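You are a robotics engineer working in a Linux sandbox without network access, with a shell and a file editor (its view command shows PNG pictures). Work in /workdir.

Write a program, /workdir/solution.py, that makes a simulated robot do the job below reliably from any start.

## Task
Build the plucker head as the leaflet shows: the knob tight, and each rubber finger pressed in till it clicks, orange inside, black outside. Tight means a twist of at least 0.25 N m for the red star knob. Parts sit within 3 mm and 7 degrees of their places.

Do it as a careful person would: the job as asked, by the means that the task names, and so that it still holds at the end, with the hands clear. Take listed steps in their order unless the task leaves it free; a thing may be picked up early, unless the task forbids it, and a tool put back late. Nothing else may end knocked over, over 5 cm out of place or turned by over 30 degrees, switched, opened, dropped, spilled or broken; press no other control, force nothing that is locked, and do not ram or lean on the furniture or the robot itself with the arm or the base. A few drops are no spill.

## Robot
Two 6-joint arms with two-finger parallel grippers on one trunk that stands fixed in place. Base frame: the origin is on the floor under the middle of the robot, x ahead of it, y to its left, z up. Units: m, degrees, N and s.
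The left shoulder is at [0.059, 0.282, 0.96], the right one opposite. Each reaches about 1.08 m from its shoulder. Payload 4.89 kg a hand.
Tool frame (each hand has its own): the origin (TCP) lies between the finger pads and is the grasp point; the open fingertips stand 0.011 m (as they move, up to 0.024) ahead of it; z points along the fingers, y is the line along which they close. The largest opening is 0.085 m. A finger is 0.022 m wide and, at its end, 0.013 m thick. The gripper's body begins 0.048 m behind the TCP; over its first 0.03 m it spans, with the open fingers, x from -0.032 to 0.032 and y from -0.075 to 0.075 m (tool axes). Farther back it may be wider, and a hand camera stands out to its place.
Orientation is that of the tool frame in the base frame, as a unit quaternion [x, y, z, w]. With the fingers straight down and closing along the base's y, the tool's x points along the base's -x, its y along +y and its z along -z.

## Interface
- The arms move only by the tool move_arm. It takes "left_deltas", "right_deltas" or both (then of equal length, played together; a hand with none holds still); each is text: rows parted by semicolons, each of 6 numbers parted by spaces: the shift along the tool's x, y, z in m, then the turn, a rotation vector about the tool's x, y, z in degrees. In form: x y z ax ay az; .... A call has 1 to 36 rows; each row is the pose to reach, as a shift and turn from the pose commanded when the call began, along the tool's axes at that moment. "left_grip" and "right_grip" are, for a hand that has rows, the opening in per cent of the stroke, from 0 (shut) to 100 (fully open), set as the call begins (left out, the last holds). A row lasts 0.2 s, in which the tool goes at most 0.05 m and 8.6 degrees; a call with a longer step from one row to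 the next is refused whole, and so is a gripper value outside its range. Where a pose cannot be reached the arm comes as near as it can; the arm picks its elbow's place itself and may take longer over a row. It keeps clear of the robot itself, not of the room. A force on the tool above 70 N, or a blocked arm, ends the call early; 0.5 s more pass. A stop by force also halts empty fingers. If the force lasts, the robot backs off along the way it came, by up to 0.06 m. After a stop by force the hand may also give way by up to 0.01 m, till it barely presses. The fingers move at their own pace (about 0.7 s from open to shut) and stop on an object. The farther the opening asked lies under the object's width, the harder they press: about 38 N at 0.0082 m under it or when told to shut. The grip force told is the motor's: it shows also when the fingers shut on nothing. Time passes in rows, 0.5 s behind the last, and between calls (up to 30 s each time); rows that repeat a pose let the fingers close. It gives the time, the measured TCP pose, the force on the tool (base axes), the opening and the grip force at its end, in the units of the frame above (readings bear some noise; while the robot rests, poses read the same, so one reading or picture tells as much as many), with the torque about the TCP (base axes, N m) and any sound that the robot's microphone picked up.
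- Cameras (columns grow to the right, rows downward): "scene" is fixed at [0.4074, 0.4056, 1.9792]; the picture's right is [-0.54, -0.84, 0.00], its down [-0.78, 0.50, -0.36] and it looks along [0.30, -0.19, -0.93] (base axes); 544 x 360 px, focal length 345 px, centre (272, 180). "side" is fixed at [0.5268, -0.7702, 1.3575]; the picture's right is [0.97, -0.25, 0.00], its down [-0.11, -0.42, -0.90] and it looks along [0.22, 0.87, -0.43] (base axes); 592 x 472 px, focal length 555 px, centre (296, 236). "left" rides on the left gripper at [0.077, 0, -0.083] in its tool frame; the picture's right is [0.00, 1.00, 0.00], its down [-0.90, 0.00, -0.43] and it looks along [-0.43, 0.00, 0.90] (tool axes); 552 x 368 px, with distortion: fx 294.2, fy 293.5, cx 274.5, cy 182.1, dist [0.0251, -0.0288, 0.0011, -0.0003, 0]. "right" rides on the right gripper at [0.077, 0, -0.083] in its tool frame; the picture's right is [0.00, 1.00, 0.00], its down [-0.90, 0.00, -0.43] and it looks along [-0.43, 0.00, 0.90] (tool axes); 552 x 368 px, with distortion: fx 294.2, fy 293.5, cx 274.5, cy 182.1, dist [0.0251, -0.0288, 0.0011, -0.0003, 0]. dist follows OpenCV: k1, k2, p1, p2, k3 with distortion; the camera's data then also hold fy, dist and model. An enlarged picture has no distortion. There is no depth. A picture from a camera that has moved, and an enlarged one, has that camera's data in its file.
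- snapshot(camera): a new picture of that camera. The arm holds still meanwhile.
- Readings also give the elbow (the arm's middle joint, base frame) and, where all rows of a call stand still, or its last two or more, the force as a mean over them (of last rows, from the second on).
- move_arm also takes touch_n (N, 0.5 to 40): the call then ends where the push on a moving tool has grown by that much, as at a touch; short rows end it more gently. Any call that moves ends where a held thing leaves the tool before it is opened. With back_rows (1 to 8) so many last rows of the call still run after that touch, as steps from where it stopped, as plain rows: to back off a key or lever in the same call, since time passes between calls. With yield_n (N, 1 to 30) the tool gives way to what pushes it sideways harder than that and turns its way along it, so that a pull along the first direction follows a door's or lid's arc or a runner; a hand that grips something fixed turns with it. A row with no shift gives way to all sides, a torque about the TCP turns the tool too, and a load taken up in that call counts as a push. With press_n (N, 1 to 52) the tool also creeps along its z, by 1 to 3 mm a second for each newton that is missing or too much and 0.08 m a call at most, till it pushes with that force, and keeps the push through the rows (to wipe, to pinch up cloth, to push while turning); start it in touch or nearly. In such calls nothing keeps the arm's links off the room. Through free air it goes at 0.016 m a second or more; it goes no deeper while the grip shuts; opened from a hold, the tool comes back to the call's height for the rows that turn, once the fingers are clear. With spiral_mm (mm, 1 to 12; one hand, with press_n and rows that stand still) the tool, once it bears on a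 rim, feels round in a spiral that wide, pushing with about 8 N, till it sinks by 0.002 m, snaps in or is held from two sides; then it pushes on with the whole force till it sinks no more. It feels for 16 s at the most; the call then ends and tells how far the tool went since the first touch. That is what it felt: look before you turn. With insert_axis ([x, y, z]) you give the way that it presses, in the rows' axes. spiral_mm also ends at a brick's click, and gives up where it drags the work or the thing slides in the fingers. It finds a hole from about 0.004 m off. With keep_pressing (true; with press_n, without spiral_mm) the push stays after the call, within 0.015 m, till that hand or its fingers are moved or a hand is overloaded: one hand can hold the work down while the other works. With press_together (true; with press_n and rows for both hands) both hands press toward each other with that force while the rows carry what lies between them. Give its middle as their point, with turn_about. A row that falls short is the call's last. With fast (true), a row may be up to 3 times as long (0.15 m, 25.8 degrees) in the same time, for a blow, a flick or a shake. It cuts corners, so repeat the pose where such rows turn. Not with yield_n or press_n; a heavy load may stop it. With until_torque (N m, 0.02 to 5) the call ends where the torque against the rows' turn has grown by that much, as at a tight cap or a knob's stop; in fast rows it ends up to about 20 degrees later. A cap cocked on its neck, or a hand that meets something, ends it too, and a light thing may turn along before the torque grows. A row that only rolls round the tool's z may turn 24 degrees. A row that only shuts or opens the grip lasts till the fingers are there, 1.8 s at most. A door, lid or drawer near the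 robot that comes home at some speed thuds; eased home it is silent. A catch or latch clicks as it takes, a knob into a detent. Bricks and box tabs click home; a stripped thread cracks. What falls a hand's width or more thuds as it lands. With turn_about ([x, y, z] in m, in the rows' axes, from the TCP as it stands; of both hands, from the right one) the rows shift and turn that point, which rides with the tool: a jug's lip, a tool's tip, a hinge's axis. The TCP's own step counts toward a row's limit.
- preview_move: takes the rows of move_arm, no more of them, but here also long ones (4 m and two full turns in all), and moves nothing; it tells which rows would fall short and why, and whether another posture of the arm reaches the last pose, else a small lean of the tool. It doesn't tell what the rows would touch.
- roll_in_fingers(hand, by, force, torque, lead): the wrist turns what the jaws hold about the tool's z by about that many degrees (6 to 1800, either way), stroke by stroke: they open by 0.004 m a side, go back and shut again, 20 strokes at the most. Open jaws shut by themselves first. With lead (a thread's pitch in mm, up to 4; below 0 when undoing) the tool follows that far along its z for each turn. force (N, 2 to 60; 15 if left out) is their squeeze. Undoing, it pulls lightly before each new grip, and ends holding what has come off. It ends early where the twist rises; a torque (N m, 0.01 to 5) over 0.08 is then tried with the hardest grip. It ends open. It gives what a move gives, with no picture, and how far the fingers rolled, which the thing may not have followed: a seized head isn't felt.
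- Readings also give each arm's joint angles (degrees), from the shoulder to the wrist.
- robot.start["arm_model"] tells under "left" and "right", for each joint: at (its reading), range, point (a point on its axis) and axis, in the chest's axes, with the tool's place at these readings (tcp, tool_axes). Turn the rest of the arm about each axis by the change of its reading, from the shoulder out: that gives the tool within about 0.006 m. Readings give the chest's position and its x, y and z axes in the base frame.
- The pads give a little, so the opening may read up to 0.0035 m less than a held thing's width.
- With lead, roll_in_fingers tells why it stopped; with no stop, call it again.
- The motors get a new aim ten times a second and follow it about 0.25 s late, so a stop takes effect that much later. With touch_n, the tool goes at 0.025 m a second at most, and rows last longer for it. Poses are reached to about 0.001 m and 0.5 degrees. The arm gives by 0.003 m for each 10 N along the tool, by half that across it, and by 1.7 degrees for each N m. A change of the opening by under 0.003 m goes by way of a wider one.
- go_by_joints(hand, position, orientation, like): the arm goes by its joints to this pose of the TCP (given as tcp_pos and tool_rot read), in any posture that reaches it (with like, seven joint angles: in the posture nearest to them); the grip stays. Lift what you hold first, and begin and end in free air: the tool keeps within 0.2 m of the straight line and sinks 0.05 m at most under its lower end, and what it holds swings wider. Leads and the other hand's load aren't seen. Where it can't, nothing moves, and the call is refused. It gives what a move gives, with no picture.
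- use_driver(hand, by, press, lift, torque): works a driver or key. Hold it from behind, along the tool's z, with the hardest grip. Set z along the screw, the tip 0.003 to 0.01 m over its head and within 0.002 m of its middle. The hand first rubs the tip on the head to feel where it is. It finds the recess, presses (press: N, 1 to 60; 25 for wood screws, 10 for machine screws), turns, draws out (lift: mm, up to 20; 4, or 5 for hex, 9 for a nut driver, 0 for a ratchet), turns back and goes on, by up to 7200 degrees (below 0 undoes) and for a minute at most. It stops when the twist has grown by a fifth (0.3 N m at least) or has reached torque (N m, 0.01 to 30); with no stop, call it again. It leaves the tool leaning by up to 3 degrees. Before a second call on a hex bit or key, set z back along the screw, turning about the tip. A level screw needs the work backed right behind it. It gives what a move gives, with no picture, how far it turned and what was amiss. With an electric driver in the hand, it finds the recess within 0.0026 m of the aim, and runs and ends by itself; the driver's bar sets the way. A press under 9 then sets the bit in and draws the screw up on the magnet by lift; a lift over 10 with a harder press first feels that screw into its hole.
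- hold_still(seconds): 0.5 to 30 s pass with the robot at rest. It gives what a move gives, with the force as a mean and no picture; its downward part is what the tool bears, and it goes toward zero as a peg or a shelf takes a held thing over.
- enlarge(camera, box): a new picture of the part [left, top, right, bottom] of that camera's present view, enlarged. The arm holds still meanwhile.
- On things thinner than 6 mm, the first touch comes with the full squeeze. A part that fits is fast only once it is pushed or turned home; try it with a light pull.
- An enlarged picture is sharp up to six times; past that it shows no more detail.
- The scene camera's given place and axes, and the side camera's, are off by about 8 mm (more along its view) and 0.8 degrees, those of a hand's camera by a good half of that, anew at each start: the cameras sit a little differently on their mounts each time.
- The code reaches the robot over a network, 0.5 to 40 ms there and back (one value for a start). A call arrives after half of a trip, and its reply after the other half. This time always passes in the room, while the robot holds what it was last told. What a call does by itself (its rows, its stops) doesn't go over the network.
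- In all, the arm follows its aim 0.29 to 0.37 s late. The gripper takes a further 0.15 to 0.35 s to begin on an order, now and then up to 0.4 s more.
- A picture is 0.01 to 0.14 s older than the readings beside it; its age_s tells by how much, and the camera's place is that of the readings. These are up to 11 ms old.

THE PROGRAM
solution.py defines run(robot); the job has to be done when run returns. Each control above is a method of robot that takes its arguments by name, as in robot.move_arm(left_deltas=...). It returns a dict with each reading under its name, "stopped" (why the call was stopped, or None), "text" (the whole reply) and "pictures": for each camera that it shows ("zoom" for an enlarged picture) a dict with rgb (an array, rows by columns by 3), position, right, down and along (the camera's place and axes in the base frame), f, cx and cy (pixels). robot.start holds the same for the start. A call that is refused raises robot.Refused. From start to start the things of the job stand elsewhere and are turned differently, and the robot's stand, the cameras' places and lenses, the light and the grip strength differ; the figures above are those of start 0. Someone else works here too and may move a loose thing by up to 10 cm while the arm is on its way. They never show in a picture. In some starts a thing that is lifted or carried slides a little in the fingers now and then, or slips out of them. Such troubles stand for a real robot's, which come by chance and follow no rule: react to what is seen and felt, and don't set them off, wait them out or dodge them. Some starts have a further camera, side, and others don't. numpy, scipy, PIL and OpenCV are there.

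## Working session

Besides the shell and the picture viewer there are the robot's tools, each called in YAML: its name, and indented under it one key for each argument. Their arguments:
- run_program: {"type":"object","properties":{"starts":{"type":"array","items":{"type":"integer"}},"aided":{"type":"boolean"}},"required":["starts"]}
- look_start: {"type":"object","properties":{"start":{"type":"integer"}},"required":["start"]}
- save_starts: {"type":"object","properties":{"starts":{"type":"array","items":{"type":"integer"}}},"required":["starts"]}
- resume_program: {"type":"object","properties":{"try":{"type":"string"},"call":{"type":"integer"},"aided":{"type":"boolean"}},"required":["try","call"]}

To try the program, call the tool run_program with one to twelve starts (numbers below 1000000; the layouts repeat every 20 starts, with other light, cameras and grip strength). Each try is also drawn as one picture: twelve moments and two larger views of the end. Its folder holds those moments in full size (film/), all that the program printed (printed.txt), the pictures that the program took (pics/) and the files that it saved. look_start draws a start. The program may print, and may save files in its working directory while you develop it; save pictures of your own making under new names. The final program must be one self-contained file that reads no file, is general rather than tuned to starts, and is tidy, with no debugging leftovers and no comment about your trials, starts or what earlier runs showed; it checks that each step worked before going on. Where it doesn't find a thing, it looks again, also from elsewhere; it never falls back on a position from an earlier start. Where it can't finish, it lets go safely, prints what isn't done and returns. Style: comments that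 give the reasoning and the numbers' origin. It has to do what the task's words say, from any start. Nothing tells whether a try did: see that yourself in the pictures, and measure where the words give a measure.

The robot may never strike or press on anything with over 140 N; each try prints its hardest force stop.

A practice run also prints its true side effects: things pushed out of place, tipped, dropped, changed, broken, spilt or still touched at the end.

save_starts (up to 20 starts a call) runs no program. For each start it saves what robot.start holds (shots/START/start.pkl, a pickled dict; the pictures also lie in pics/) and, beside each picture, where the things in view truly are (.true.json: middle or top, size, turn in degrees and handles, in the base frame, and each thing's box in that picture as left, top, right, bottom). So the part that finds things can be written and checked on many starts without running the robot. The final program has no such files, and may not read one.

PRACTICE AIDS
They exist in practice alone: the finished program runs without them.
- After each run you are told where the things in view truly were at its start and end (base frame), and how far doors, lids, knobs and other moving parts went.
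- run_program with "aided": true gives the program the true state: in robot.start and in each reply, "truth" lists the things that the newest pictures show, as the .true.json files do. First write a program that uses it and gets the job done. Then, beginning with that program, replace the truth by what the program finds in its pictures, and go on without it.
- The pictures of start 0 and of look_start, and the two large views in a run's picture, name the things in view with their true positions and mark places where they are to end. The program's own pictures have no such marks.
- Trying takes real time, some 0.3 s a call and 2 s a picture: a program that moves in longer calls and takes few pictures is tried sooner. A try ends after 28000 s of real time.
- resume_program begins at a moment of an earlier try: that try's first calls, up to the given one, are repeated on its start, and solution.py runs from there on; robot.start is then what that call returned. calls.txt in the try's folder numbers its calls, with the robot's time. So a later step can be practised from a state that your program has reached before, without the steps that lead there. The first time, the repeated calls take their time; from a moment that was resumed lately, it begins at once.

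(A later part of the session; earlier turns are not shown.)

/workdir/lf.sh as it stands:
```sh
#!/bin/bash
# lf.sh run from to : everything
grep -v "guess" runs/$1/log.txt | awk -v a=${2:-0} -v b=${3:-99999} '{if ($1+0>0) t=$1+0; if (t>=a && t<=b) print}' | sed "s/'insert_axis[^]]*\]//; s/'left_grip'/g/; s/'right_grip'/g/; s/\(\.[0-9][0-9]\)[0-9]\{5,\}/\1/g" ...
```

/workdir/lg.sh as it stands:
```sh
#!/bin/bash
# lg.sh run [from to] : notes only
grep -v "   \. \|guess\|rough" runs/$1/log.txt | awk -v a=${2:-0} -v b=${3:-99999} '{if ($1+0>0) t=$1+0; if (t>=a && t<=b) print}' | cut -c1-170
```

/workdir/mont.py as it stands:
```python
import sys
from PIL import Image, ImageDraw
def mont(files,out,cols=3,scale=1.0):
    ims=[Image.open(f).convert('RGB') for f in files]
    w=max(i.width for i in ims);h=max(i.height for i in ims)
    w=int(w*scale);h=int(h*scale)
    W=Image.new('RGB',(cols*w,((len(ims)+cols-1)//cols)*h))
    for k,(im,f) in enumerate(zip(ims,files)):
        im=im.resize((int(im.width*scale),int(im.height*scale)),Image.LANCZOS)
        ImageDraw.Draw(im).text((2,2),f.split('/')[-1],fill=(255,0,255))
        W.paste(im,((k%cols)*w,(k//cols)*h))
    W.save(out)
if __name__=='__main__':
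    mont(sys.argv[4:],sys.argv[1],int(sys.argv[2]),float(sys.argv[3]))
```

```bash
cd /workdir && ./lg.sh 038_start18 90 365 | grep -v "^      " | grep -v "^ *[0-9.]* \[" ; ls runs/038_start18/v*.jpg | awk -F_ '{print}' | tr '\n' ' ' | cut -c1-3000
```

```text
 103.0 fed ring [745.3  69.6 877.2] tilt 0.2 yaw -52.5 [-2.18  0.72  0.66]
 110.4 inspect ring [746.9  69.1 876.3] tilt 0.4 yaw -52.5 0.83
 114.3 last look left plate [831.7 373.9 844.7] tilt 0.2 yaw 20.0 0.96 [-0.55  0.01 -0.22] cost 0.00
 121.6 lifted [ 0.01  0.24 -3.5 ]
 122.7 INJECT rise left plate [832.3 372.9 892.9] tilt 0.2 yaw 19.9
 125.5 MISHAP the plate part left the left hand
 147.1 inspect plate [833.3 372.4 845. ] tilt 0.3 yaw 18.8 0.98
 151.8 inspect washer [627.5 361.9 840.7] tilt 1.5 yaw 0.1 0.86
 156.3 inspect knob [727.8 196.6 841.1] tilt 0.3 yaw 33.7 0.93
 156.3 tray [795.   373.75   0.  ] [267.5 290. ] 0.00
 156.3 rack rack [ 762.3 -220.6  842.3] tilt 0.1 yaw 167.9 0.83
 156.3 fingers 
 171.2 last look left plate [833.  372.7 844.5] tilt 0.2 yaw 18.7 0.96 [-0.27  0.28 -0.47] cost 0.10
 177.6 lifted [ 0.07  0.06 -3.41]
 179.1 in hand plate as is 0.80 opening 41.70
 179.1      taken 0.00 0.94 [-0.39 -0.82  0.14] [ 0.07 -0.14  0.07]
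 179.1 delivery left plate [747.4  68.9 889.5] tilt 0.2 yaw -90.0 cost 0.20 spin 1
 182.6 in hand plate as is 0.94 opening 41.70
 191.0 fed plate [747.3  69.5 889. ] tilt 0.4 yaw 0.1 [-0.11  0.58 -0.54]
 198.1 inspect plate [747.5  69.1 889.8] tilt 0.1 yaw 0.1 0.97
 202.0 last look left washer [626.9 362.1 841.1] tilt 1.1 yaw 0.1 0.82 [-0.62  0.23  0.31] cost 0.00
 209.9 lifted [ 0.13  0.28 -0.39]
 211.2 INJECT rise left washer [626.6 361.3 892.2] tilt 1.0 yaw 0.1
 214.1 MISHAP the washer part left the left hand
 234.2 inspect washer [627.  360.6 841.7] tilt 1.2 yaw -0.0 0.85
 238.4 inspect knob [727.3 196.9 841.3] tilt 0.4 yaw 33.5 0.93
 238.4 tray [795.   373.75   0.  ] [267.5 290. ] 0.00
 238.4 rack rack [ 762.5 -220.5  841.9] tilt 0.1 yaw 168.0 0.88
 238.4 fingers 
 260.1 last look left washer [626.4 361.1 841.3] tilt 0.4 yaw -0.0 0.86 [-0.48  0.54 -0.36] cost 8.00
 266.2 lifted [-0.3   0.32 -0.73]
 267.6 in hand washer as is 0.67 opening 35.40
 267.6      taken 0.00 0.82 [-0.53 -0.86  0.03] [ 0.27  0.96 -0.02]
 269.5 INJECT carry left washer [685.5 213.6 962.7] tilt 0.4 yaw -7.7
 272.6 MISHAP the washer part left the left hand
 295.0 inspect washer [688.9 214.7 841. ] tilt 1.5 yaw -0.1 0.90
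 299.4 inspect knob [727.6 196.7 841. ] tilt 0.3 yaw 33.7 0.94
 299.4 tray [795.   373.75   0.  ] [267.5 290. ] 0.00
 299.4 rack rack [ 762.7 -220.8  841.9] tilt 0.2 yaw 168.0 0.90
 299.4 fingers 
 319.2 last look left washer [688.7 215.5 840.9] tilt 0.8 yaw -0.1 0.88 [-0.13  0.72 -0.11] cost 44.10
 325.6 lifted [ 0.01  0.08 -0.63]
 327.0 in hand washer as is 0.74 opening 35.60
 327.0      taken 0.00 0.89 [-0.47  0.97  0.15] [ 0.37  0.31 -0.02]
 327.0 delivery left washer [747.3  68.9 919.5] tilt 0.2 yaw -90.0 cost 0.00 spin 22
 329.4 in hand washer as is 0.65 opening 35.60
 329.4      taken 0.00 0.83 [-0.7  -0.87  0.27] [ 0.26  0.56 -0.02]
 329.4      taken 0.00 0.85 [-1.01 -0.85  0.64] [ 0.34  1.09 -0.3 ]
 352.6 fed washer [744.4  70.  919.3] tilt 0.2 yaw 51.9 [-2.92  1.12 -0.2 ]
 360.4 inspect washer [747.3  69.2 919. ] tilt 1.1 yaw 51.9 0.85
 363.7 last look left knob [725.8 195.9 841. ] tilt 0.5 yaw 34.5 0.12 [-1.86 -0.7   0.  ] cost 1.10
 363.7 MISHAP the knob part is not where it was seen
runs/038_start18/v006_0025.jpg runs/038_start18/v007_0025.jpg runs/038_start18/v008_0025.jpg runs/038_start18/v009_0025.jpg runs/038_start18/v010_0033.jpg runs/038_start18/v011_0033.jpg runs/038_start18/v012_0033.jpg runs/038_start18/v013_0038.jpg runs/038_start18/v014_0038.jpg runs/038_start18/v015_0043.jpg runs/038_start18/v016_0043.jpg runs/038_start18/v017_0047.jpg runs/038_start18/v018_0047.jpg runs/038_start18/v019_0065.jpg runs/038_start18/v020_0074.jpg runs/038_start18/v021_0077.jpg runs/038_start18/v022_0110.jpg runs/038_start18/v023_0110.jpg runs/038_start18/v024_0114.jpg runs/038_start18/v031_0147.jpg runs/038_start18/v032_0147.jpg runs/038_start18/v033_0151.jpg runs/038_start18/v034_0151.jpg runs/038_start18/v035_0156.jpg runs/038_start18/v036_0156.jpg runs/038_start18/v037_0171.jpg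 runs/038_start18/v038_0179.jpg runs/038_start18/v039_0182.jpg runs/038_start18/v040_0198.jpg runs/038_start18/v041_0198.jpg runs/038_start18/v042_0202.jpg runs/038_start18/v049_0234.jpg runs/038_start18/v050_0234.jpg runs/038_start18/v051_0238.jpg runs/038_start18/v052_0238.jpg runs/038_start18/v053_0260.jpg runs/038_start18/v054_0267.jpg runs/038_start18/v061_0295.jpg runs/038_start18/v062_0295.jpg runs/038_start18/v063_0299.jpg runs/038_start18/v064_0299.jpg runs/038_start18/v065_0319.jpg runs/038_start18/v066_0327.jpg runs/038_start18/v067_0329.jpg runs/038_start18/v068_0360.jpg runs/038_start18/v069_0360.jpg runs/038_start18/v070_0363.jpg runs/038_start18/v101_0448.jpg runs/038_start18/v102_0448.jpg runs/038_start18/v103_0454.jpg runs/038_start18/v104_0454.jpg runs/038_start18/v105_0459.jpg runs/038_start18/v106_0459.jpg runs/038_start18/v137_0544.jpg runs/038_start18/v138_0544.jpg runs/038_start18/v139_0549.jpg runs/038_start18/v140_0549.jpg runs/038_start18/v141_0553.jpg runs/038_start18/v142_0553.jpg runs/038_start18/v173_0637.jpg runs/038_start18/v174_0637.jpg runs/038_start18/v175_0643.jpg runs/038_start18/v176_0643.jpg runs/038_start18/v177_0647.jpg runs/038_start18/v178_0647.jpg runs/038_start18/v179_0653.jpg runs/038_start18/v180_0653.jpg runs/038_start18/v211_0738.jpg runs/038_start18/v212_0738.jpg runs/038_start18/v213_0744.jpg runs/038_start18/v214_0744.jpg runs/038_start18/v215_0747.jpg runs/038_start18/v216_0747.jpg runs/038_start18/v247_0831.jpg runs/038_start18/v248_0831.jpg runs/038_start18/v249_0837.jpg runs/038_start18/v250_0837.jpg runs/038_start18/v251_0843.jpg runs/038_start18/v252_0843.jpg runs/038_start18/v253_0849.jpg runs/038_start18/v254_0849.jpg runs/038_start18/v285_0931.jpg runs/038_start18/v286_0931.jpg runs/038_start18/v287_0936.jpg runs/038_start18/v288_0936.jpg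 runs/038_start18/v319_1020.jpg runs/038_start18/v320_1020.jpg runs/038_start18/v321_1026.jpg runs/038_start18/v322_1026.jpg runs/038_start18/v323_1029.jpg runs/038_start18/v324_1029.jpg runs/038_start18/v325_1036.jpg runs/038_start18/v326_1036.jpg runs/038_start18/v327_1042.jpg runs/038_start18/v328_1042.jpg 
```

```bash
cd /workdir && mkdir -p pics && python3 mont.py pics/a.png 3 0.8 runs/038_start18/v06[345]_*.jpg runs/038_start18/v070_*.jpg runs/038_start18/v10[12]_*.jpg; ./lf.sh 038_start18 316 327 200; ./lf.sh 038_start19 300 760 210 | grep -v "^      " | grep -v "{g: 100\|{g: 99" | cut -c1-200 | head -150
```

```text
 317.9    . l n=6 {g: 60.0} p=[689.8 214.7 987.9] F=[-0.9  0.4  0.4] T=[0.01, 0.0, 0.0] o=51.1  
 319.2    . l n=3  p=[687.7 214.  911.1] F=[-0.5 -0.3 -1. ] T=[0.05, 0.0, -0.01] o=51.1  
 319.2 last look left washer [688.7 215.5 840.9] tilt 0.8 yaw -0.1 0.88 [-0.13  0.72 -0.11] cost 44.10
 320.3    . l n=2  p=[688.4 215.8 910.7] F=[-0.8  0.2 -0.7] T=[0.02, 0.0, 0.02] o=51.1  
 322.9    . l n=7 {'touch_n': 6} p=[687.2 215.7 864.4] F=[ 0.1  1.2 -0.1] T=[0.02, 0.02, -0.01] o=51.1  
 324.4    . l n=1 {g: 0.0} p=[687.3 215.8 865.4] F=[-0.2 -0.   1.1] T=[0.01, 0.01, -0.01] o=35.6  
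 325.6    . l n=3  p=[687.4 215.8 869.8] F=[ 0.   0.1 -0.6] T=[0.0, -0.03, -0.01] o=35.6  
 325.6 lifted [ 0.01  0.08 -0.63]
 327.0    . l n=4  p=[685.6 214.5 989.3] F=[ 0.6 -0.1 -0.4] T=[0.0, 0.06, 0.02] o=35.6  
 327.0 in hand washer as is 0.74 opening 35.60
 327.0      taken 0.00 0.89 [-0.47  0.97  0.15] [ 0.37  0.31 -0.02]
 327.0 delivery left washer [747.3  68.9 919.5] tilt 0.2 yaw -90.0 cost 0.00 spin 22
 300.4    . l n=0 pull p=[647.6 340.2 870.6] F=[  4.6   0.3 -10.5] T=[0.0, -0.03, 0.02] o=36.2  
 301.4    . l n=2  p=[647.6 340.2 870.6] F=[  3.9   0.3 -10.7] T=[-0.03, -0.05, 0.0] o=36.2  
 316.9    . l n=0 pull p=[647.6 340.2 871.1] F=[ 4.3  0.2 -9.6] T=[-0.02, -0.03, 0.03] o=36.2  
 318.0    . l n=2  p=[647.6 340.1 871.3] F=[  4.8   1.2 -10.9] T=[-0.03, -0.04, 0.02] o=36.2  
 333.5    . l n=0 pull p=[647.5 340.2 871.7] F=[  4.4   0.2 -10.5] T=[-0.03, -0.05, 0.0] o=36.2  
 334.6    . l n=2  p=[647.5 340.2 871.8] F=[  4.5  -0.3 -10.2] T=[0.02, -0.06, 0.01] o=36.2  
 350.1    . l n=0 pull p=[647.4 340.2 872.1] F=[ 3.9  0.3 -9.6] T=[-0.02, -0.06, 0.02] o=36.2  
 352.2    . l n=1 {g: 51.99} p=[647.4 340.1 872.6] F=[ 0.1 -0.2  0. ] T=[0.01, -0.01, 0.0] o=44.6  
 353.2    . l n=2  p=[646.3 341.1 871. ] F=[0.  0.8 0. ] T=[0.02, 0.01, 0.02] o=44.6  
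 354.3    . l n=2  p=[647.2 340.3 866.9] F=[0.7 0.4 0.2] T=[0.03, 0.0, -0.04] o=44.6  
 355.8    . l n=1 {g: 0.0} p=[647.7 340.3 866.9] F=[1.4 0.3 0.4] T=[-0.02, -0.03, -0.01] o=35.9  
 356.8    . l n=2  p=[647.7 340.3 866.9] F=[ 5.1  0.3 -6.5] T=[0.0, -0.07, -0.01] o=35.9  
 358.3    . l n=0 pull p=[647.7 340.3 866.9] F=[ 4.3  0.7 -6.6] T=[-0.02, -0.07, -0.01] o=35.9  
 359.4    . l n=2  p=[647.7 340.3 867.1] F=[  5.7  -0.3 -11.2] T=[-0.02, -0.06, 0.03] o=35.9  
 374.9    . l n=0 pull p=[647.5 340.3 867.5] F=[  5.6   0.4 -10.2] T=[0.0, -0.05, 0.01] o=35.9  
 375.9    . l n=2  p=[647.5 340.3 867.6] F=[  5.5   0.3 -10.7] T=[-0.01, -0.11, 0.05] o=35.9  
 391.5    . l n=0 pull p=[647.4 340.3 868. ] F=[  5.6   0.4 -10.3] T=[-0.03, -0.12, 0.04] o=35.9  
 392.5    . l n=2  p=[647.5 340.1 868.4] F=[  5.6   0.1 -11. ] T=[-0.01, -0.11, 0.05] o=35.9  
 408.0    . l n=0 pull p=[647.4 340.1 868.9] F=[  5.1   0.4 -10. ] T=[0.01, -0.19, 0.06] o=35.9  
 409.1    . l n=2  p=[647.5 340.1 868.9] F=[  2.2   0.4 -12. ] T=[-0.06, -0.13, 0.03] o=35.9  
 424.6    . l n=0 pull p=[648.5 340.7 872.3] F=[ -1.1  -0.3 -11.3] T=[0.05, -0.05, -0.05] o=35.9  
 425.6    . l n=2  p=[648.5 340.7 872.3] F=[ 2.7  0.6 -4.4] T=[-0.01, -0.03, -0.05] o=35.9  
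 441.2    . l n=0 pull p=[648.5 340.6 872.4] F=[ 2.4  1.3 -4.3] T=[0.03, -0.08, 0.06] o=35.9  
 442.2    . l n=2  p=[648.4 340.6 872.8] F=[ 7.8 -0.8 -9.1] T=[-0.09, -0.19, 0.06] o=35.9  
 457.7    . l n=0 pull p=[647.9 340.4 875.9] F=[ 4.8 -1.3 -5.6] T=[-0.03, -0.01, 0.07] o=35.9  
 458.8    . l n=2  p=[647.9 340.4 875.9] F=[ 3.7 -2.2 -8.4] T=[-0.01, -0.07, 0.06] o=35.9  
 474.3    . l n=0 pull p=[647.9 340.5 876.2] F=[ 3.8 -1.7 -7.8] T=[-0.04, -0.11, 0.05] o=35.9  
 475.3    . l n=2  p=[648.  340.4 876.3] F=[ 3.1  0.1 -9.5] T=[-0.02, -0.15, 0.03] o=35.9  
 478.3    . l n=0 pull p=[647.4 340.9 882. ] F=[ 1.9  0.7 -8.1] T=[-0.05, 0.16, -0.05] o=0.0 stopped (left hand): the force on the tool passed its limit at 70 N (the readings are from after the stop);
 479.7    . r n=4  p=[756.7 241.5 990.9] F=[0.8 0.1 0. ] T=[-0.01, 0.0, -0.02] o=0.1  ['stops so far: 1, the hardest at 70 N']
 480.8    . r n=2  p=[758.3 238.9 992.3] F=[-0.2  0.2  0.1] T=[-0.01, 0.03, -0.03] o=0.1  ['stops so far: 1, the hardest at 70 N']
 482.2    . r n=4  p=[671.  155.7 992.2] F=[ 0.5  0.  -0.2] T=[-0.01, 0.03, 0.01] o=0.1  ['stops so far: 1, the hardest at 70 N']
 486.9    . r n=20  p=[ 449.8 -547.2 1152.4] F=[ 0.2 -0.3 -0.2] T=[-0.01, -0.03, -0.01] o=0.1  ['stops so far: 1, the hardest at 70 N']
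 486.9 MISHAP the washer part left the left hand
 489.5    . l n=1 {g: 14.11} p=[646.9 340.6 882.1] F=[-0.1 -0.3  0.7] T=[0.0, -0.01, -0.01] o=12.0  ['stops so far: 1, the hardest at 70 N']
 490.9    . l n=4  p=[648.4 341.9 985.9] F=[ 0.3 -0.7 -0.4] T=[0.01, -0.03, 0.0] o=12.0  ['stops so far: 1, the hardest at 70 N']
 492.2    . r n=1 {g: 14.23} p=[ 450.2 -547.2 1152.3] F=[ 0.1  0.1 -0.2] T=[-0.01, 0.0, -0.02] o=12.3  ['stops so far: 1, the hardest at 70 N']
 493.2    . l n=2  p=[648.1 340.8 987.5] F=[-0.2  0.1  0.2] T=[0.0, -0.03, 0.01] o=12.0  ['stops so far: 1, the hardest at 70 N']
 505.4 rough washer [651.6 342.2 848.2] tilt 0.9 yaw -0.0 0.77
 510.5 [0.78]
 510.5 inspect washer [650.8 342.2 849.2] tilt 2.6 yaw -0.1 0.78
 510.5 rough knob [632.4 194.1 841.6] tilt 8.5 yaw 12.0 0.75
 514.9 [0.93 0.93 0.26 0.93]
 514.9 inspect knob [632.8 194.7 842.9] tilt 13.0 yaw 12.7 0.93
 514.9 tray [796.25 326.25   0.  ] [292.5 267.5] 90.00
 514.9 rack rack [ 763.4 -268.7  841. ] tilt 0.1 yaw 0.0 0.80
 514.9 fingers 
 532.5    . l n=5 {g: 60.0} p=[650.4 341.  986.9] F=[ 0.6 -0.2  1.1] T=[0.01, 0.04, -0.03] o=51.0  ['stops so far: 1, the hardest at 70 N']
 533.8    . l n=3  p=[648.5 340.7 918.4] F=[-0.9 -0.1  0.3] T=[-0.02, 0.01, 0.02] o=51.0  ['stops so far: 1, the hardest at 70 N']
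 533.8 last look left washer [650.  342.3 849.5] tilt 2.0 yaw -0.1 0.75 [-0.71  0.17  0.3 ] cost 0.90
 534.9    . l n=2  p=[649.9 342.4 918.3] F=[ 0.   0.3 -0.5] T=[0.01, 0.0, 0.02] o=51.0  ['stops so far: 1, the hardest at 70 N']
 537.5    . l n=7 {'touch_n': 6} p=[649.8 343.7 876.2] F=[0.8 0.4 0.9] T=[0.01, 0.03, -0.03] o=51.0  ['stops so far: 1, the hardest at 70 N']
 539.6    . l n=1 {g: 0.0} p=[649.5 343.5 876.3] F=[-0.4 -0.1  0.2] T=[0.01, -0.02, 0.01] o=34.7  ['stops so far: 1, the hardest at 70 N']
 540.8    . l n=3  p=[649.5 342.5 880.2] F=[-1.   0.5 -3.2] T=[0.03, 0.03, 0.07] o=34.7  ['stops so far: 1, the hardest at 70 N']
 540.8 lifted [-1.01  0.47 -3.17]
 541.9    . l n=2  p=[649.2 343.6 877.3] F=[ 0.5 -1.6 -2.4] T=[0.01, -0.01, -0.02] o=34.7  ['stops so far: 1, the hardest at 70 N']
 541.9 hold tray 1.63 [685.96 249.26 844.5 ] [-0.13  0.48 -0.87] [ 0.23 -0.83 -0.5 ]
 547.0    . r n=19 {g: 0.0} p=[605.6 161.2 986.5] F=[ 0.4  0.4 -0.7] T=[0.0, -0.03, 0.03] o=0.0  ['stops so far: 1, the hardest at 70 N']
 549.1    . r n=7  p=[686.  249.6 895.3] F=[ 0.  -0.1  0.1] T=[-0.01, 0.0, 0.01] o=0.0  ['stops so far: 1, the hardest at 70 N']
 551.3    . r n=8 {'touch_n': 4} p=[686.2 249.2 870.1] F=[0.6 0.6 0.8] T=[0.01, -0.01, -0.02] o=0.0 stopped in row 8 (right hand): the force on the tool changed by as much as was asked; the commanded 
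 554.4    . r n=12 {'press_n': 35, 'keep_pressing': True, } p=[686.1 248.9 869.9] F=[-5.6 -3.6 29.1] T=[-0.05, 0.25, -0.03] o=0.0  ['stops so far: 1, the hardest at 70 N']
 556.5    . l n=1 {g: 50.23} p=[649.7 343.7 876.8] F=[ 0.5  0.3 -0.4] T=[-0.01, 0.0, 0.0] o=42.6  ['stops so far: 1, the hardest at 70 N']
 557.6    . l n=2  p=[648.2 343.2 873. ] F=[-0.6 -0.1 -0.5] T=[-0.02, 0.01, -0.03] o=42.6  ['stops so far: 1, the hardest at 70 N']
 558.6    . l n=2  p=[649.3 343.6 872.9] F=[ 0.1 -0.5  0.7] T=[0.03, 0.02, 0.02] o=42.6  ['stops so far: 1, the hardest at 70 N']
 560.1    . l n=1 {g: 0.0} p=[649.6 343.5 873.5] F=[-0.8 -0.8  0.4] T=[-0.04, 0.02, -0.03] o=35.1  ['stops so far: 1, the hardest at 70 N']
 561.2    . l n=2  p=[649.7 343.4 873.5] F=[-2.   2.9 -9.7] T=[0.04, 0.05, -0.03] o=35.1  ['stops so far: 1, the hardest at 70 N']
 562.7    . l n=0 pull p=[649.7 343.4 873.6] F=[-1.4  2.3 -9.2] T=[0.03, 0.06, 0.0] o=35.1  ['stops so far: 1, the hardest at 70 N']
 563.7    . l n=2  p=[649.7 343.4 873.6] F=[ -1.1  -0.7 -10.9] T=[0.01, 0.06, 0.03] o=35.1  ['stops so far: 1, the hardest at 70 N']
 579.2    . l n=0 pull p=[650.2 343.9 876. ] F=[ -1.7  -0.4 -10.7] T=[0.07, -0.08, 0.06] o=35.1  ['stops so far: 1, the hardest at 70 N']
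 580.3    . l n=2  p=[650.2 344.  876. ] F=[ 0.1  0.1 -5. ] T=[0.02, 0.0, 0.05] o=35.1  ['stops so far: 1, the hardest at 70 N']
 595.8    . l n=0 pull p=[650.5 344.1 877.1] F=[-1.9 -0.5 -4.9] T=[-0.12, 0.16, 0.03] o=35.1  ['stops so far: 1, the hardest at 70 N']
 596.8    . l n=2  p=[650.7 343.3 882.1] F=[-2.2 -0.6  7.1] T=[-0.05, -0.03, -0.01] o=0.0 stopped in row 2 (left hand): the force on the tool passed its limit at 70 N (the readings are from after the 
 598.2    . r n=4  p=[689.  249.5 988. ] F=[-0.8  0.1  0.3] T=[-0.01, 0.0, -0.02] o=0.0  ['stops so far: 2, the hardest at 70 N']
 599.3    . r n=2  p=[685.8 249.4 989.4] F=[-0.5  0.1 -0.5] T=[0.0, 0.02, -0.04] o=0.0  ['stops so far: 2, the hardest at 70 N']
 601.6    . r n=4  p=[601.4 163.5 987.8] F=[ 0.1  0.4 -0.6] T=[0.0, -0.05, 0.01] o=0.0  ['stops so far: 2, the hardest at 70 N']
 602.8    . r n=2  p=[602.2 162.6 989.3] F=[-0.5 -0.2 -0.4] T=[0.0, -0.01, -0.01] o=0.0  ['stops so far: 2, the hardest at 70 N']
 608.2    . r n=19  p=[ 452.5 -553.6 1146.4] F=[ 0.  -0.4 -0.3] T=[0.02, 0.01, -0.01] o=0.0  ['stops so far: 2, the hardest at 70 N']
 609.2    . r n=2  p=[ 450.7 -549.1 1151.3] F=[0.4 0.9 0.3] T=[0.02, -0.01, 0.01] o=0.0  ['stops so far: 2, the hardest at 70 N']
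 609.2 MISHAP the washer part left the left hand
 610.9    . l n=1 {g: 14.11} p=[650.7 343.  882.7] F=[-0.9 -0.6  1.7] T=[0.02, -0.03, -0.04] o=11.5  ['stops so far: 2, the hardest at 70 N']
 613.2    . l n=4  p=[650.6 344.1 984.9] F=[-0.2 -0.2 -0.6] T=[-0.01, -0.02, 0.0] o=11.8  ['stops so far: 2, the hardest at 70 N']
 614.5    . r n=1 {g: 14.11} p=[ 450.9 -549.  1151.3] F=[-0.1 -0.3 -0. ] T=[0.01, 0.03, 0.03] o=12.0  ['stops so far: 2, the hardest at 70 N']
 615.6    . l n=2  p=[650.9 343.3 987. ] F=[-0.2  1.  -0.1] T=[0.03, 0.01, -0.01] o=11.8  ['stops so far: 2, the hardest at 70 N']
 628.0 rough washer [656.  345.7 849.1] tilt 1.9 yaw 0.0 0.74
 631.9    . l n=2  p=[562.  314.  998.1] F=[0.7 0.6 0.6] T=[0.0, 0.01, 0.0] o=85.2  ['stops so far: 2, the hardest at 70 N']
 634.1 [0.81]
 634.1 inspect washer [654.9 345.4 850.6] tilt 2.0 yaw -0.2 0.81
 634.1 rough knob [631.1 195.4 839.2] tilt 0.5 yaw 15.3 0.77
 635.5    . l n=2  p=[642.9 350.  988.5] F=[-1.   0.7 -1.6] T=[0.02, 0.01, 0.01] o=85.2  ['stops so far: 2, the hardest at 70 N']
 639.5 [0.89 0.89 0.27 0.89]
 639.5 inspect knob [629.9 195.4 840.7] tilt 1.0 yaw 15.0 0.89
 639.5 tray [800.   328.75   0.  ] [290.  267.5] 90.00
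 639.5 rack rack [ 763.2 -268.5  841.5] tilt 0.1 yaw -0.1 0.87
 639.5 fingers 
 655.9    . l n=5 {g: 60.0} p=[654.9 346.3 986.8] F=[0.7 0.1 0.1] T=[0.01, -0.04, 0.02] o=51.1  ['stops so far: 2, the hardest at 70 N']
 657.1    . l n=3  p=[652.9 345.3 919.4] F=[0.2 1.5 0.6] T=[0.02, -0.01, 0.0] o=51.1  ['stops so far: 2, the hardest at 70 N']
 657.1 last look left washer [654.5 345.8 850.8] tilt 1.1 yaw -0.2 0.78 [-0.4   0.47  0.21] cost 1.50
 658.3    . l n=2  p=[654.2 345.3 919.7] F=[0.1 0.6 0.6] T=[-0.03, -0.01, 0.0] o=51.1  ['stops so far: 2, the hardest at 70 N']
 660.9    . l n=7 {'touch_n': 6} p=[653.3 345.4 875.6] F=[ 0.7 -0.3  0.7] T=[-0.02, -0.03, 0.01] o=51.1  ['stops so far: 2, the hardest at 70 N']
 662.1    . l n=1 {g: 0.0} p=[653.4 345.4 875.7] F=[-0.   0.2 -0.2] T=[-0.01, 0.02, -0.02] o=35.5  ['stops so far: 2, the hardest at 70 N']
 663.4    . l n=3  p=[653.5 344.8 880.7] F=[-0.3 -0.5 -2.6] T=[0.05, -0.13, -0.08] o=35.5  ['stops so far: 2, the hardest at 70 N']
 663.4 lifted [-0.27 -0.5  -2.65]
 664.4    . l n=2  p=[653.4 345.8 875.8] F=[-0.7 -0.1 -0.3] T=[0.04, -0.02, -0.1] o=35.5  ['stops so far: 2, the hardest at 70 N']
 664.4 hold tray 0.92 [690.05 251.54 844.5 ] [ 0.25  0.43 -0.87] [ 0.06 -0.9  -0.43]
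 669.6    . r n=19 {g: 0.0} p=[608.2 163.5 995.8] F=[0.5 0.2 1. ] T=[0.02, 0.0, 0.02] o=0.0  ['stops so far: 2, the hardest at 70 N']
 671.6    . r n=7  p=[691.8 253.1 897.8] F=[-0.2 -0.1 -0.2] T=[0.01, 0.05, 0.01] o=0.0  ['stops so far: 2, the hardest at 70 N']
 673.9    . r n=8 {'touch_n': 4} p=[689.7 252.  871.2] F=[-0.1 -0.2  1.4] T=[0.03, -0.02, 0.03] o=0.0 stopped in row 8 (right hand): the force on the tool changed by as much as was asked; the commande
 676.9    . r n=12 {'press_n': 35, 'keep_pressing': True, } p=[689.2 251.4 870.6] F=[-3.9 -3.  28.8] T=[-0.03, 0.15, -0.02] o=0.0  ['stops so far: 2, the hardest at 70 N']
 678.4    . l n=2  p=[653.  345.3 884.6] F=[-3.6 -1.  13.1] T=[-0.15, 0.13, -0.06] o=0.0 stopped in row 2 (left hand): the force on the tool passed its limit at 70 N (the readings are from after the s
 679.8    . r n=4  p=[689.8 250.5 992. ] F=[-0.1 -0.2  0.7] T=[0.03, -0.01, 0.01] o=0.0  ['stops so far: 3, the hardest at 70 N']
 680.9    . r n=2  p=[690.3 252.5 991.6] F=[-0.7  0.2  1.3] T=[-0.02, 0.01, -0.01] o=0.0  ['stops so far: 3, the hardest at 70 N']
 682.3    . r n=4  p=[609.5 165.9 991.3] F=[-0.4  0.  -0.7] T=[0.01, 0.0, 0.03] o=0.0  ['stops so far: 3, the hardest at 70 N']
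 686.8    . r n=19  p=[ 451.6 -552.5 1148.9] F=[-0.5  0.  -0.2] T=[-0.01, 0.0, -0.02] o=0.0  ['stops so far: 3, the hardest at 70 N']
 686.8 MISHAP the washer part left the left hand
 688.5    . l n=1 {g: 14.11} p=[653.3 345.4 885.1] F=[-0.2 -0.   0.9] T=[-0.02, 0.02, 0.01] o=12.2  ['stops so far: 3, the hardest at 70 N']
 689.9    . l n=4  p=[652.9 345.  982.4] F=[ 0.2 -0.5  0.3] T=[0.0, 0.03, 0.0] o=12.2  ['stops so far: 3, the hardest at 70 N']
 691.2    . r n=1 {g: 14.11} p=[ 451.7 -552.6 1148.8] F=[-0.2 -0.   0.2] T=[0.0, 0.0, 0.02] o=11.8  ['stops so far: 3, the hardest at 70 N']
 692.3    . l n=2  p=[652.9 346.  986.2] F=[ 0.6 -0.7  0.4] T=[0.02, -0.01, -0.02] o=12.2  ['stops so far: 3, the hardest at 70 N']
 707.4 rough washer [665.9 347.1 850.2] tilt 21.3 yaw -1.0 0.78
 712.6 [0.81]
 712.6 inspect washer [664.8 346.9 851.2] tilt 19.0 yaw -0.7 0.81
 712.6 rough knob [631.2 194.7 839.6] tilt 2.3 yaw 15.0 0.79
 716.9 [0.85 0.85 0.29 0.85]
 716.9 inspect knob [629.9 195.4 840.6] tilt 1.0 yaw 15.0 0.85
 716.9 tray [805.45 326.76   0.  ] [270.92 290.97] 1.33
 716.9 rack rack [ 763.5 -268.6  841.4] tilt 0.1 yaw -0.0 0.77
 716.9 fingers 
 735.7    . l n=12 {g: 60.0} p=[673.8 347.6 990.5] F=[ 0.4 -0.5  0.1] T=[0.0, 0.01, -0.01] o=50.8  ['stops so far: 3, the hardest at 70 N']
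 736.9    . l n=3  p=[671.3 346.5 931.4] F=[-0.3  0.3 -0.1] T=[0.0, -0.01, -0.03] o=50.8  ['stops so far: 3, the hardest at 70 N']
 736.9 last look left washer [664.7 346.3 851. ] tilt 19.9 yaw -0.6 0.79 [-0.11 -0.55 -0.14] cost 0.40
 738.0    . l n=2  p=[674.1 345.5 930.6] F=[-0.7 -0.2  0.1] T=[-0.01, 0.05, 0.01] o=51.2  ['stops so far: 3, the hardest at 70 N']
 739.1    . l n=2  p=[673.9 346.4 930.4] F=[0.3 0.3 0.6] T=[0.0, 0.0, 0.0] o=50.8  ['stops so far: 3, the hardest at 70 N']
 742.2    . l n=8 {'touch_n': 6} p=[674.2 345.5 874.4] F=[0.9 0.  0.3] T=[-0.03, -0.01, 0.0] o=50.8  ['stops so far: 3, the hardest at 70 N']
 744.1    . l n=1 {g: 0.0} p=[674.4 345.5 874.8] F=[0.3 0.  0.4] T=[0.01, 0.03, 0.0] o=35.0  ['stops so far: 3, the hardest at 70 N']
 745.3    . l n=3  p=[674.2 345.6 879.6] F=[-0.2  0.  -0.5] T=[0.0, -0.02, 0.01] o=35.0  ['stops so far: 3, the hardest at 70 N']
 745.3 lifted [-0.15  0.03 -0.52]
 746.8    . l n=4  p=[673.2 344.7 992.7] F=[-0.7 -0.1 -0.2] T=[-0.01, 0.0, -0.02] o=35.0  ['stops so far: 3, the hardest at 70 N']
 746.8 in hand washer as is 0.83 opening 35.00
 746.8 delivery left washer [747.7  20.7 919.1] tilt 0.2 yaw -89.8 cost 0.00 spin 21
 749.5    . l n=10  p=[748.3  25.3 986.9] F=[-0.2 -0.1 -0.3] T=[-0.03, -0.06, -0.03] o=0.1 stopped in row 10 (left hand): the held thing left the tool; the commanded pose is now the measured one ['sto
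 749.5 MISHAP the washer part left the left hand
 751.0    . l n=1 {g: 14.23} p=[748.3  25.3 986.9] F=[-0.1  0.   0. ] T=[-0.01, -0.03, 0.04] o=12.1  ['stops so far: 3, the hardest at 70 N']
 752.2    . r n=1 {g: 28.00} p=[ 451.7 -552.7 1148.9] F=[0.  0.1 0.1] T=[-0.08, -0.01, 0.04] o=24.2  ['stops so far: 3, the hardest at 70 N']
```

View /workdir/pics/a.png

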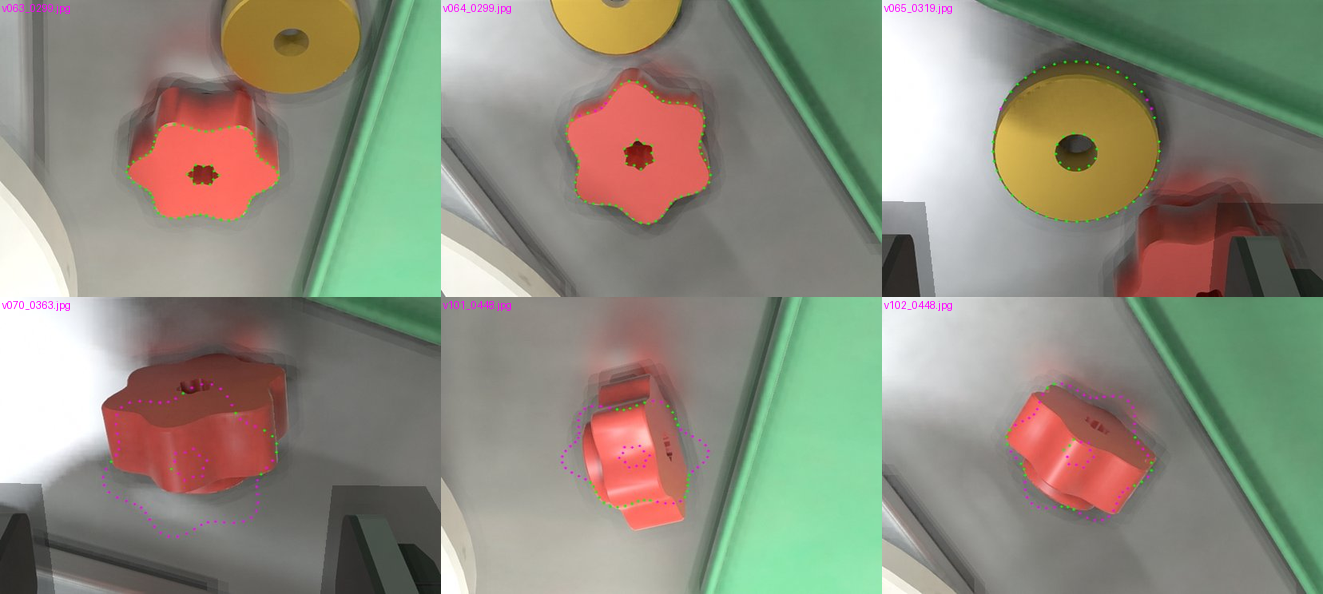

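```bash
cd /workdir && grep -v "   \. \|guess" runs/038_start6/log.txt | awk '$1>95 && $1<330' | grep -v "^      " | cut -c1-150 | head -60
```

```text
  98.9 lifted [ 0.39  0.05 -3.43]
 100.4 in hand plate as is 0.86 opening 41.70
 103.6 INJECT carry left plate [743.  107.7 963.6] tilt 0.3 yaw 2.9
 106.5 MISHAP the plate part left the left hand
 120.2 rough plate [ 699.8 -127.6  840.7] tilt 0.6 yaw 53.6 0.20
 120.2 rough plate [ 720.4 -218.   843.4] tilt 4.8 yaw 56.4 0.32
 120.2 rough plate [ 806.  -324.4  842.5] tilt 2.5 yaw 57.1 0.41
 120.2 rough plate [630.7 -88.5 858.6] tilt 5.9 yaw 9.0 0.22
 120.2 rough plate [743.7 107.7 853. ] tilt 3.6 yaw 4.3 0.20
 120.2 rough plate [ 886.6 -199.5  847.2] tilt 2.1 yaw 42.0 0.24
 120.2 rough plate [621.7 -37.6 877.3] tilt 1.7 yaw 12.1 0.20
 120.2 rough plate [646.2 -53.9 876.3] tilt 2.8 yaw 48.5 0.19
 120.2 rough plate [ 755.1 -166.7  898.9] tilt 5.0 yaw 17.1 0.20
 120.2 rough plate [851.9 -66.7 895.8] tilt 2.8 yaw 47.8 0.18
 120.2 rough plate [683.5 -85.8 898.7] tilt 5.1 yaw 17.9 0.18
 120.2 rough plate [713.2 -40.4 921. ] tilt 4.0 yaw 54.5 0.17
 120.2 rough plate [ 730.7 -181.4  925.1] tilt 3.0 yaw 11.9 0.16
 120.2 rough plate [682.4 -77.4 916.8] tilt 4.5 yaw 14.8 0.16
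 152.4 rough plate [ 697.4 -117.   853. ] tilt 1.6 yaw 52.2 0.20
 152.4 rough plate [ 640.8 -349.   856.4] tilt 6.9 yaw 52.6 0.25
 152.4 rough plate [ 739.7 -332.   849.6] tilt 3.3 yaw 58.0 0.23
 152.4 rough plate [1031.7  507.7  915. ] tilt 1.4 yaw -1.4 0.35
 152.4 rough plate [897.2 760.7 919.1] tilt 0.6 yaw 18.4 0.22
 152.4 rough plate [1014.1  623.   918.4] tilt 0.6 yaw 44.3 0.34
 179.8 rough plate [ 696.  -117.6  852.8] tilt 2.3 yaw 54.2 0.18
 179.8 rough plate [ 626.5 -294.7  856.9] tilt 5.2 yaw 58.5 0.24
 179.8 rough plate [ 613.4 -233.3  857.7] tilt 5.2 yaw 54.8 0.26
 179.8 rough plate [ 641.9 -433.   872.3] tilt 4.5 yaw 44.8 0.18
 179.8 rough plate [1010.9  568.5  923.8] tilt 2.6 yaw 2.9 0.35
 191.4 [0.16]
 191.4 inspect plate [1015.6  570.2  923.5] tilt 5.6 yaw 2.5 0.16
 191.4 MISHAP the plate is nowhere to be seen
 205.7 rough plate [ 699.2 -120.2  848. ] tilt 2.9 yaw 55.4 0.21
 205.7 rough plate [ 719.6 -217.6  844.2] tilt 4.1 yaw 57.8 0.31
 205.7 rough plate [ 805.8 -324.3  843.1] tilt 2.6 yaw 57.0 0.40
 205.7 rough plate [632.1 -89.2 858.1] tilt 5.6 yaw 10.3 0.22
 205.7 rough plate [744.7 108.  851.8] tilt 3.5 yaw 4.8 0.19
 205.7 rough plate [ 619.4 -237.   847.2] tilt 1.8 yaw 56.4 0.48
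 205.7 rough plate [622.3 -38.8 878. ] tilt 0.7 yaw 12.7 0.20
 205.7 rough plate [990.1 761.3 877.7] tilt 1.3 yaw 86.2 0.28
 205.7 rough plate [853.1 -65.9 894.8] tilt 4.0 yaw 47.2 0.17
 205.7 rough plate [ 755.8 -168.5  898.3] tilt 4.1 yaw 17.3 0.17
 205.7 rough plate [623.3 -35.7 900.6] tilt 2.1 yaw 69.3 0.20
 205.7 rough plate [712.4 -40.1 919.4] tilt 1.1 yaw 56.6 0.21
 205.7 rough plate [1008.3  653.8  920.9] tilt 1.5 yaw 47.6 0.35
 205.7 rough plate [ 730.7 -180.1  926.1] tilt 1.3 yaw 11.4 0.19
 232.7 rough plate [ 627. -298.  857.] tilt 2.6 yaw 60.1 0.26
 232.7 rough plate [ 696.  -117.4  853.4] tilt 1.3 yaw 53.1 0.19
 232.7 rough plate [ 740.  -332.   848.9] tilt 2.9 yaw 57.7 0.22
 232.7 rough plate [898.8 757.8 918.7] tilt 2.5 yaw 20.4 0.22
 259.8 rough plate [ 695.2 -117.3  854.4] tilt 2.1 yaw 53.4 0.19
 259.8 rough plate [ 611.8 -229.9  851.7] tilt 1.9 yaw 7.3 0.21
 259.8 rough plate [ 626.8 -295.7  854.2] tilt 3.6 yaw 14.2 0.24
 259.8 rough plate [ 641.1 -433.6  875.7] tilt 4.3 yaw 45.7 0.17
 259.8 MISHAP the plate is nowhere to be seen
 274.7 rough plate [ 700.6 -126.2  840.5] tilt 1.3 yaw 54.3 0.19
 274.7 rough plate [ 720.2 -217.8  843.6] tilt 4.3 yaw 57.1 0.32
 274.7 rough plate [ 766.7 -112.5  844. ] tilt 4.6 yaw 58.7 0.21
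 274.7 rough plate [742.6 107.4 854.8] tilt 3.8 yaw 3.6 0.20
 274.7 rough plate [631.1 -90.6 855.5] tilt 4.6 yaw 9.3 0.19
```

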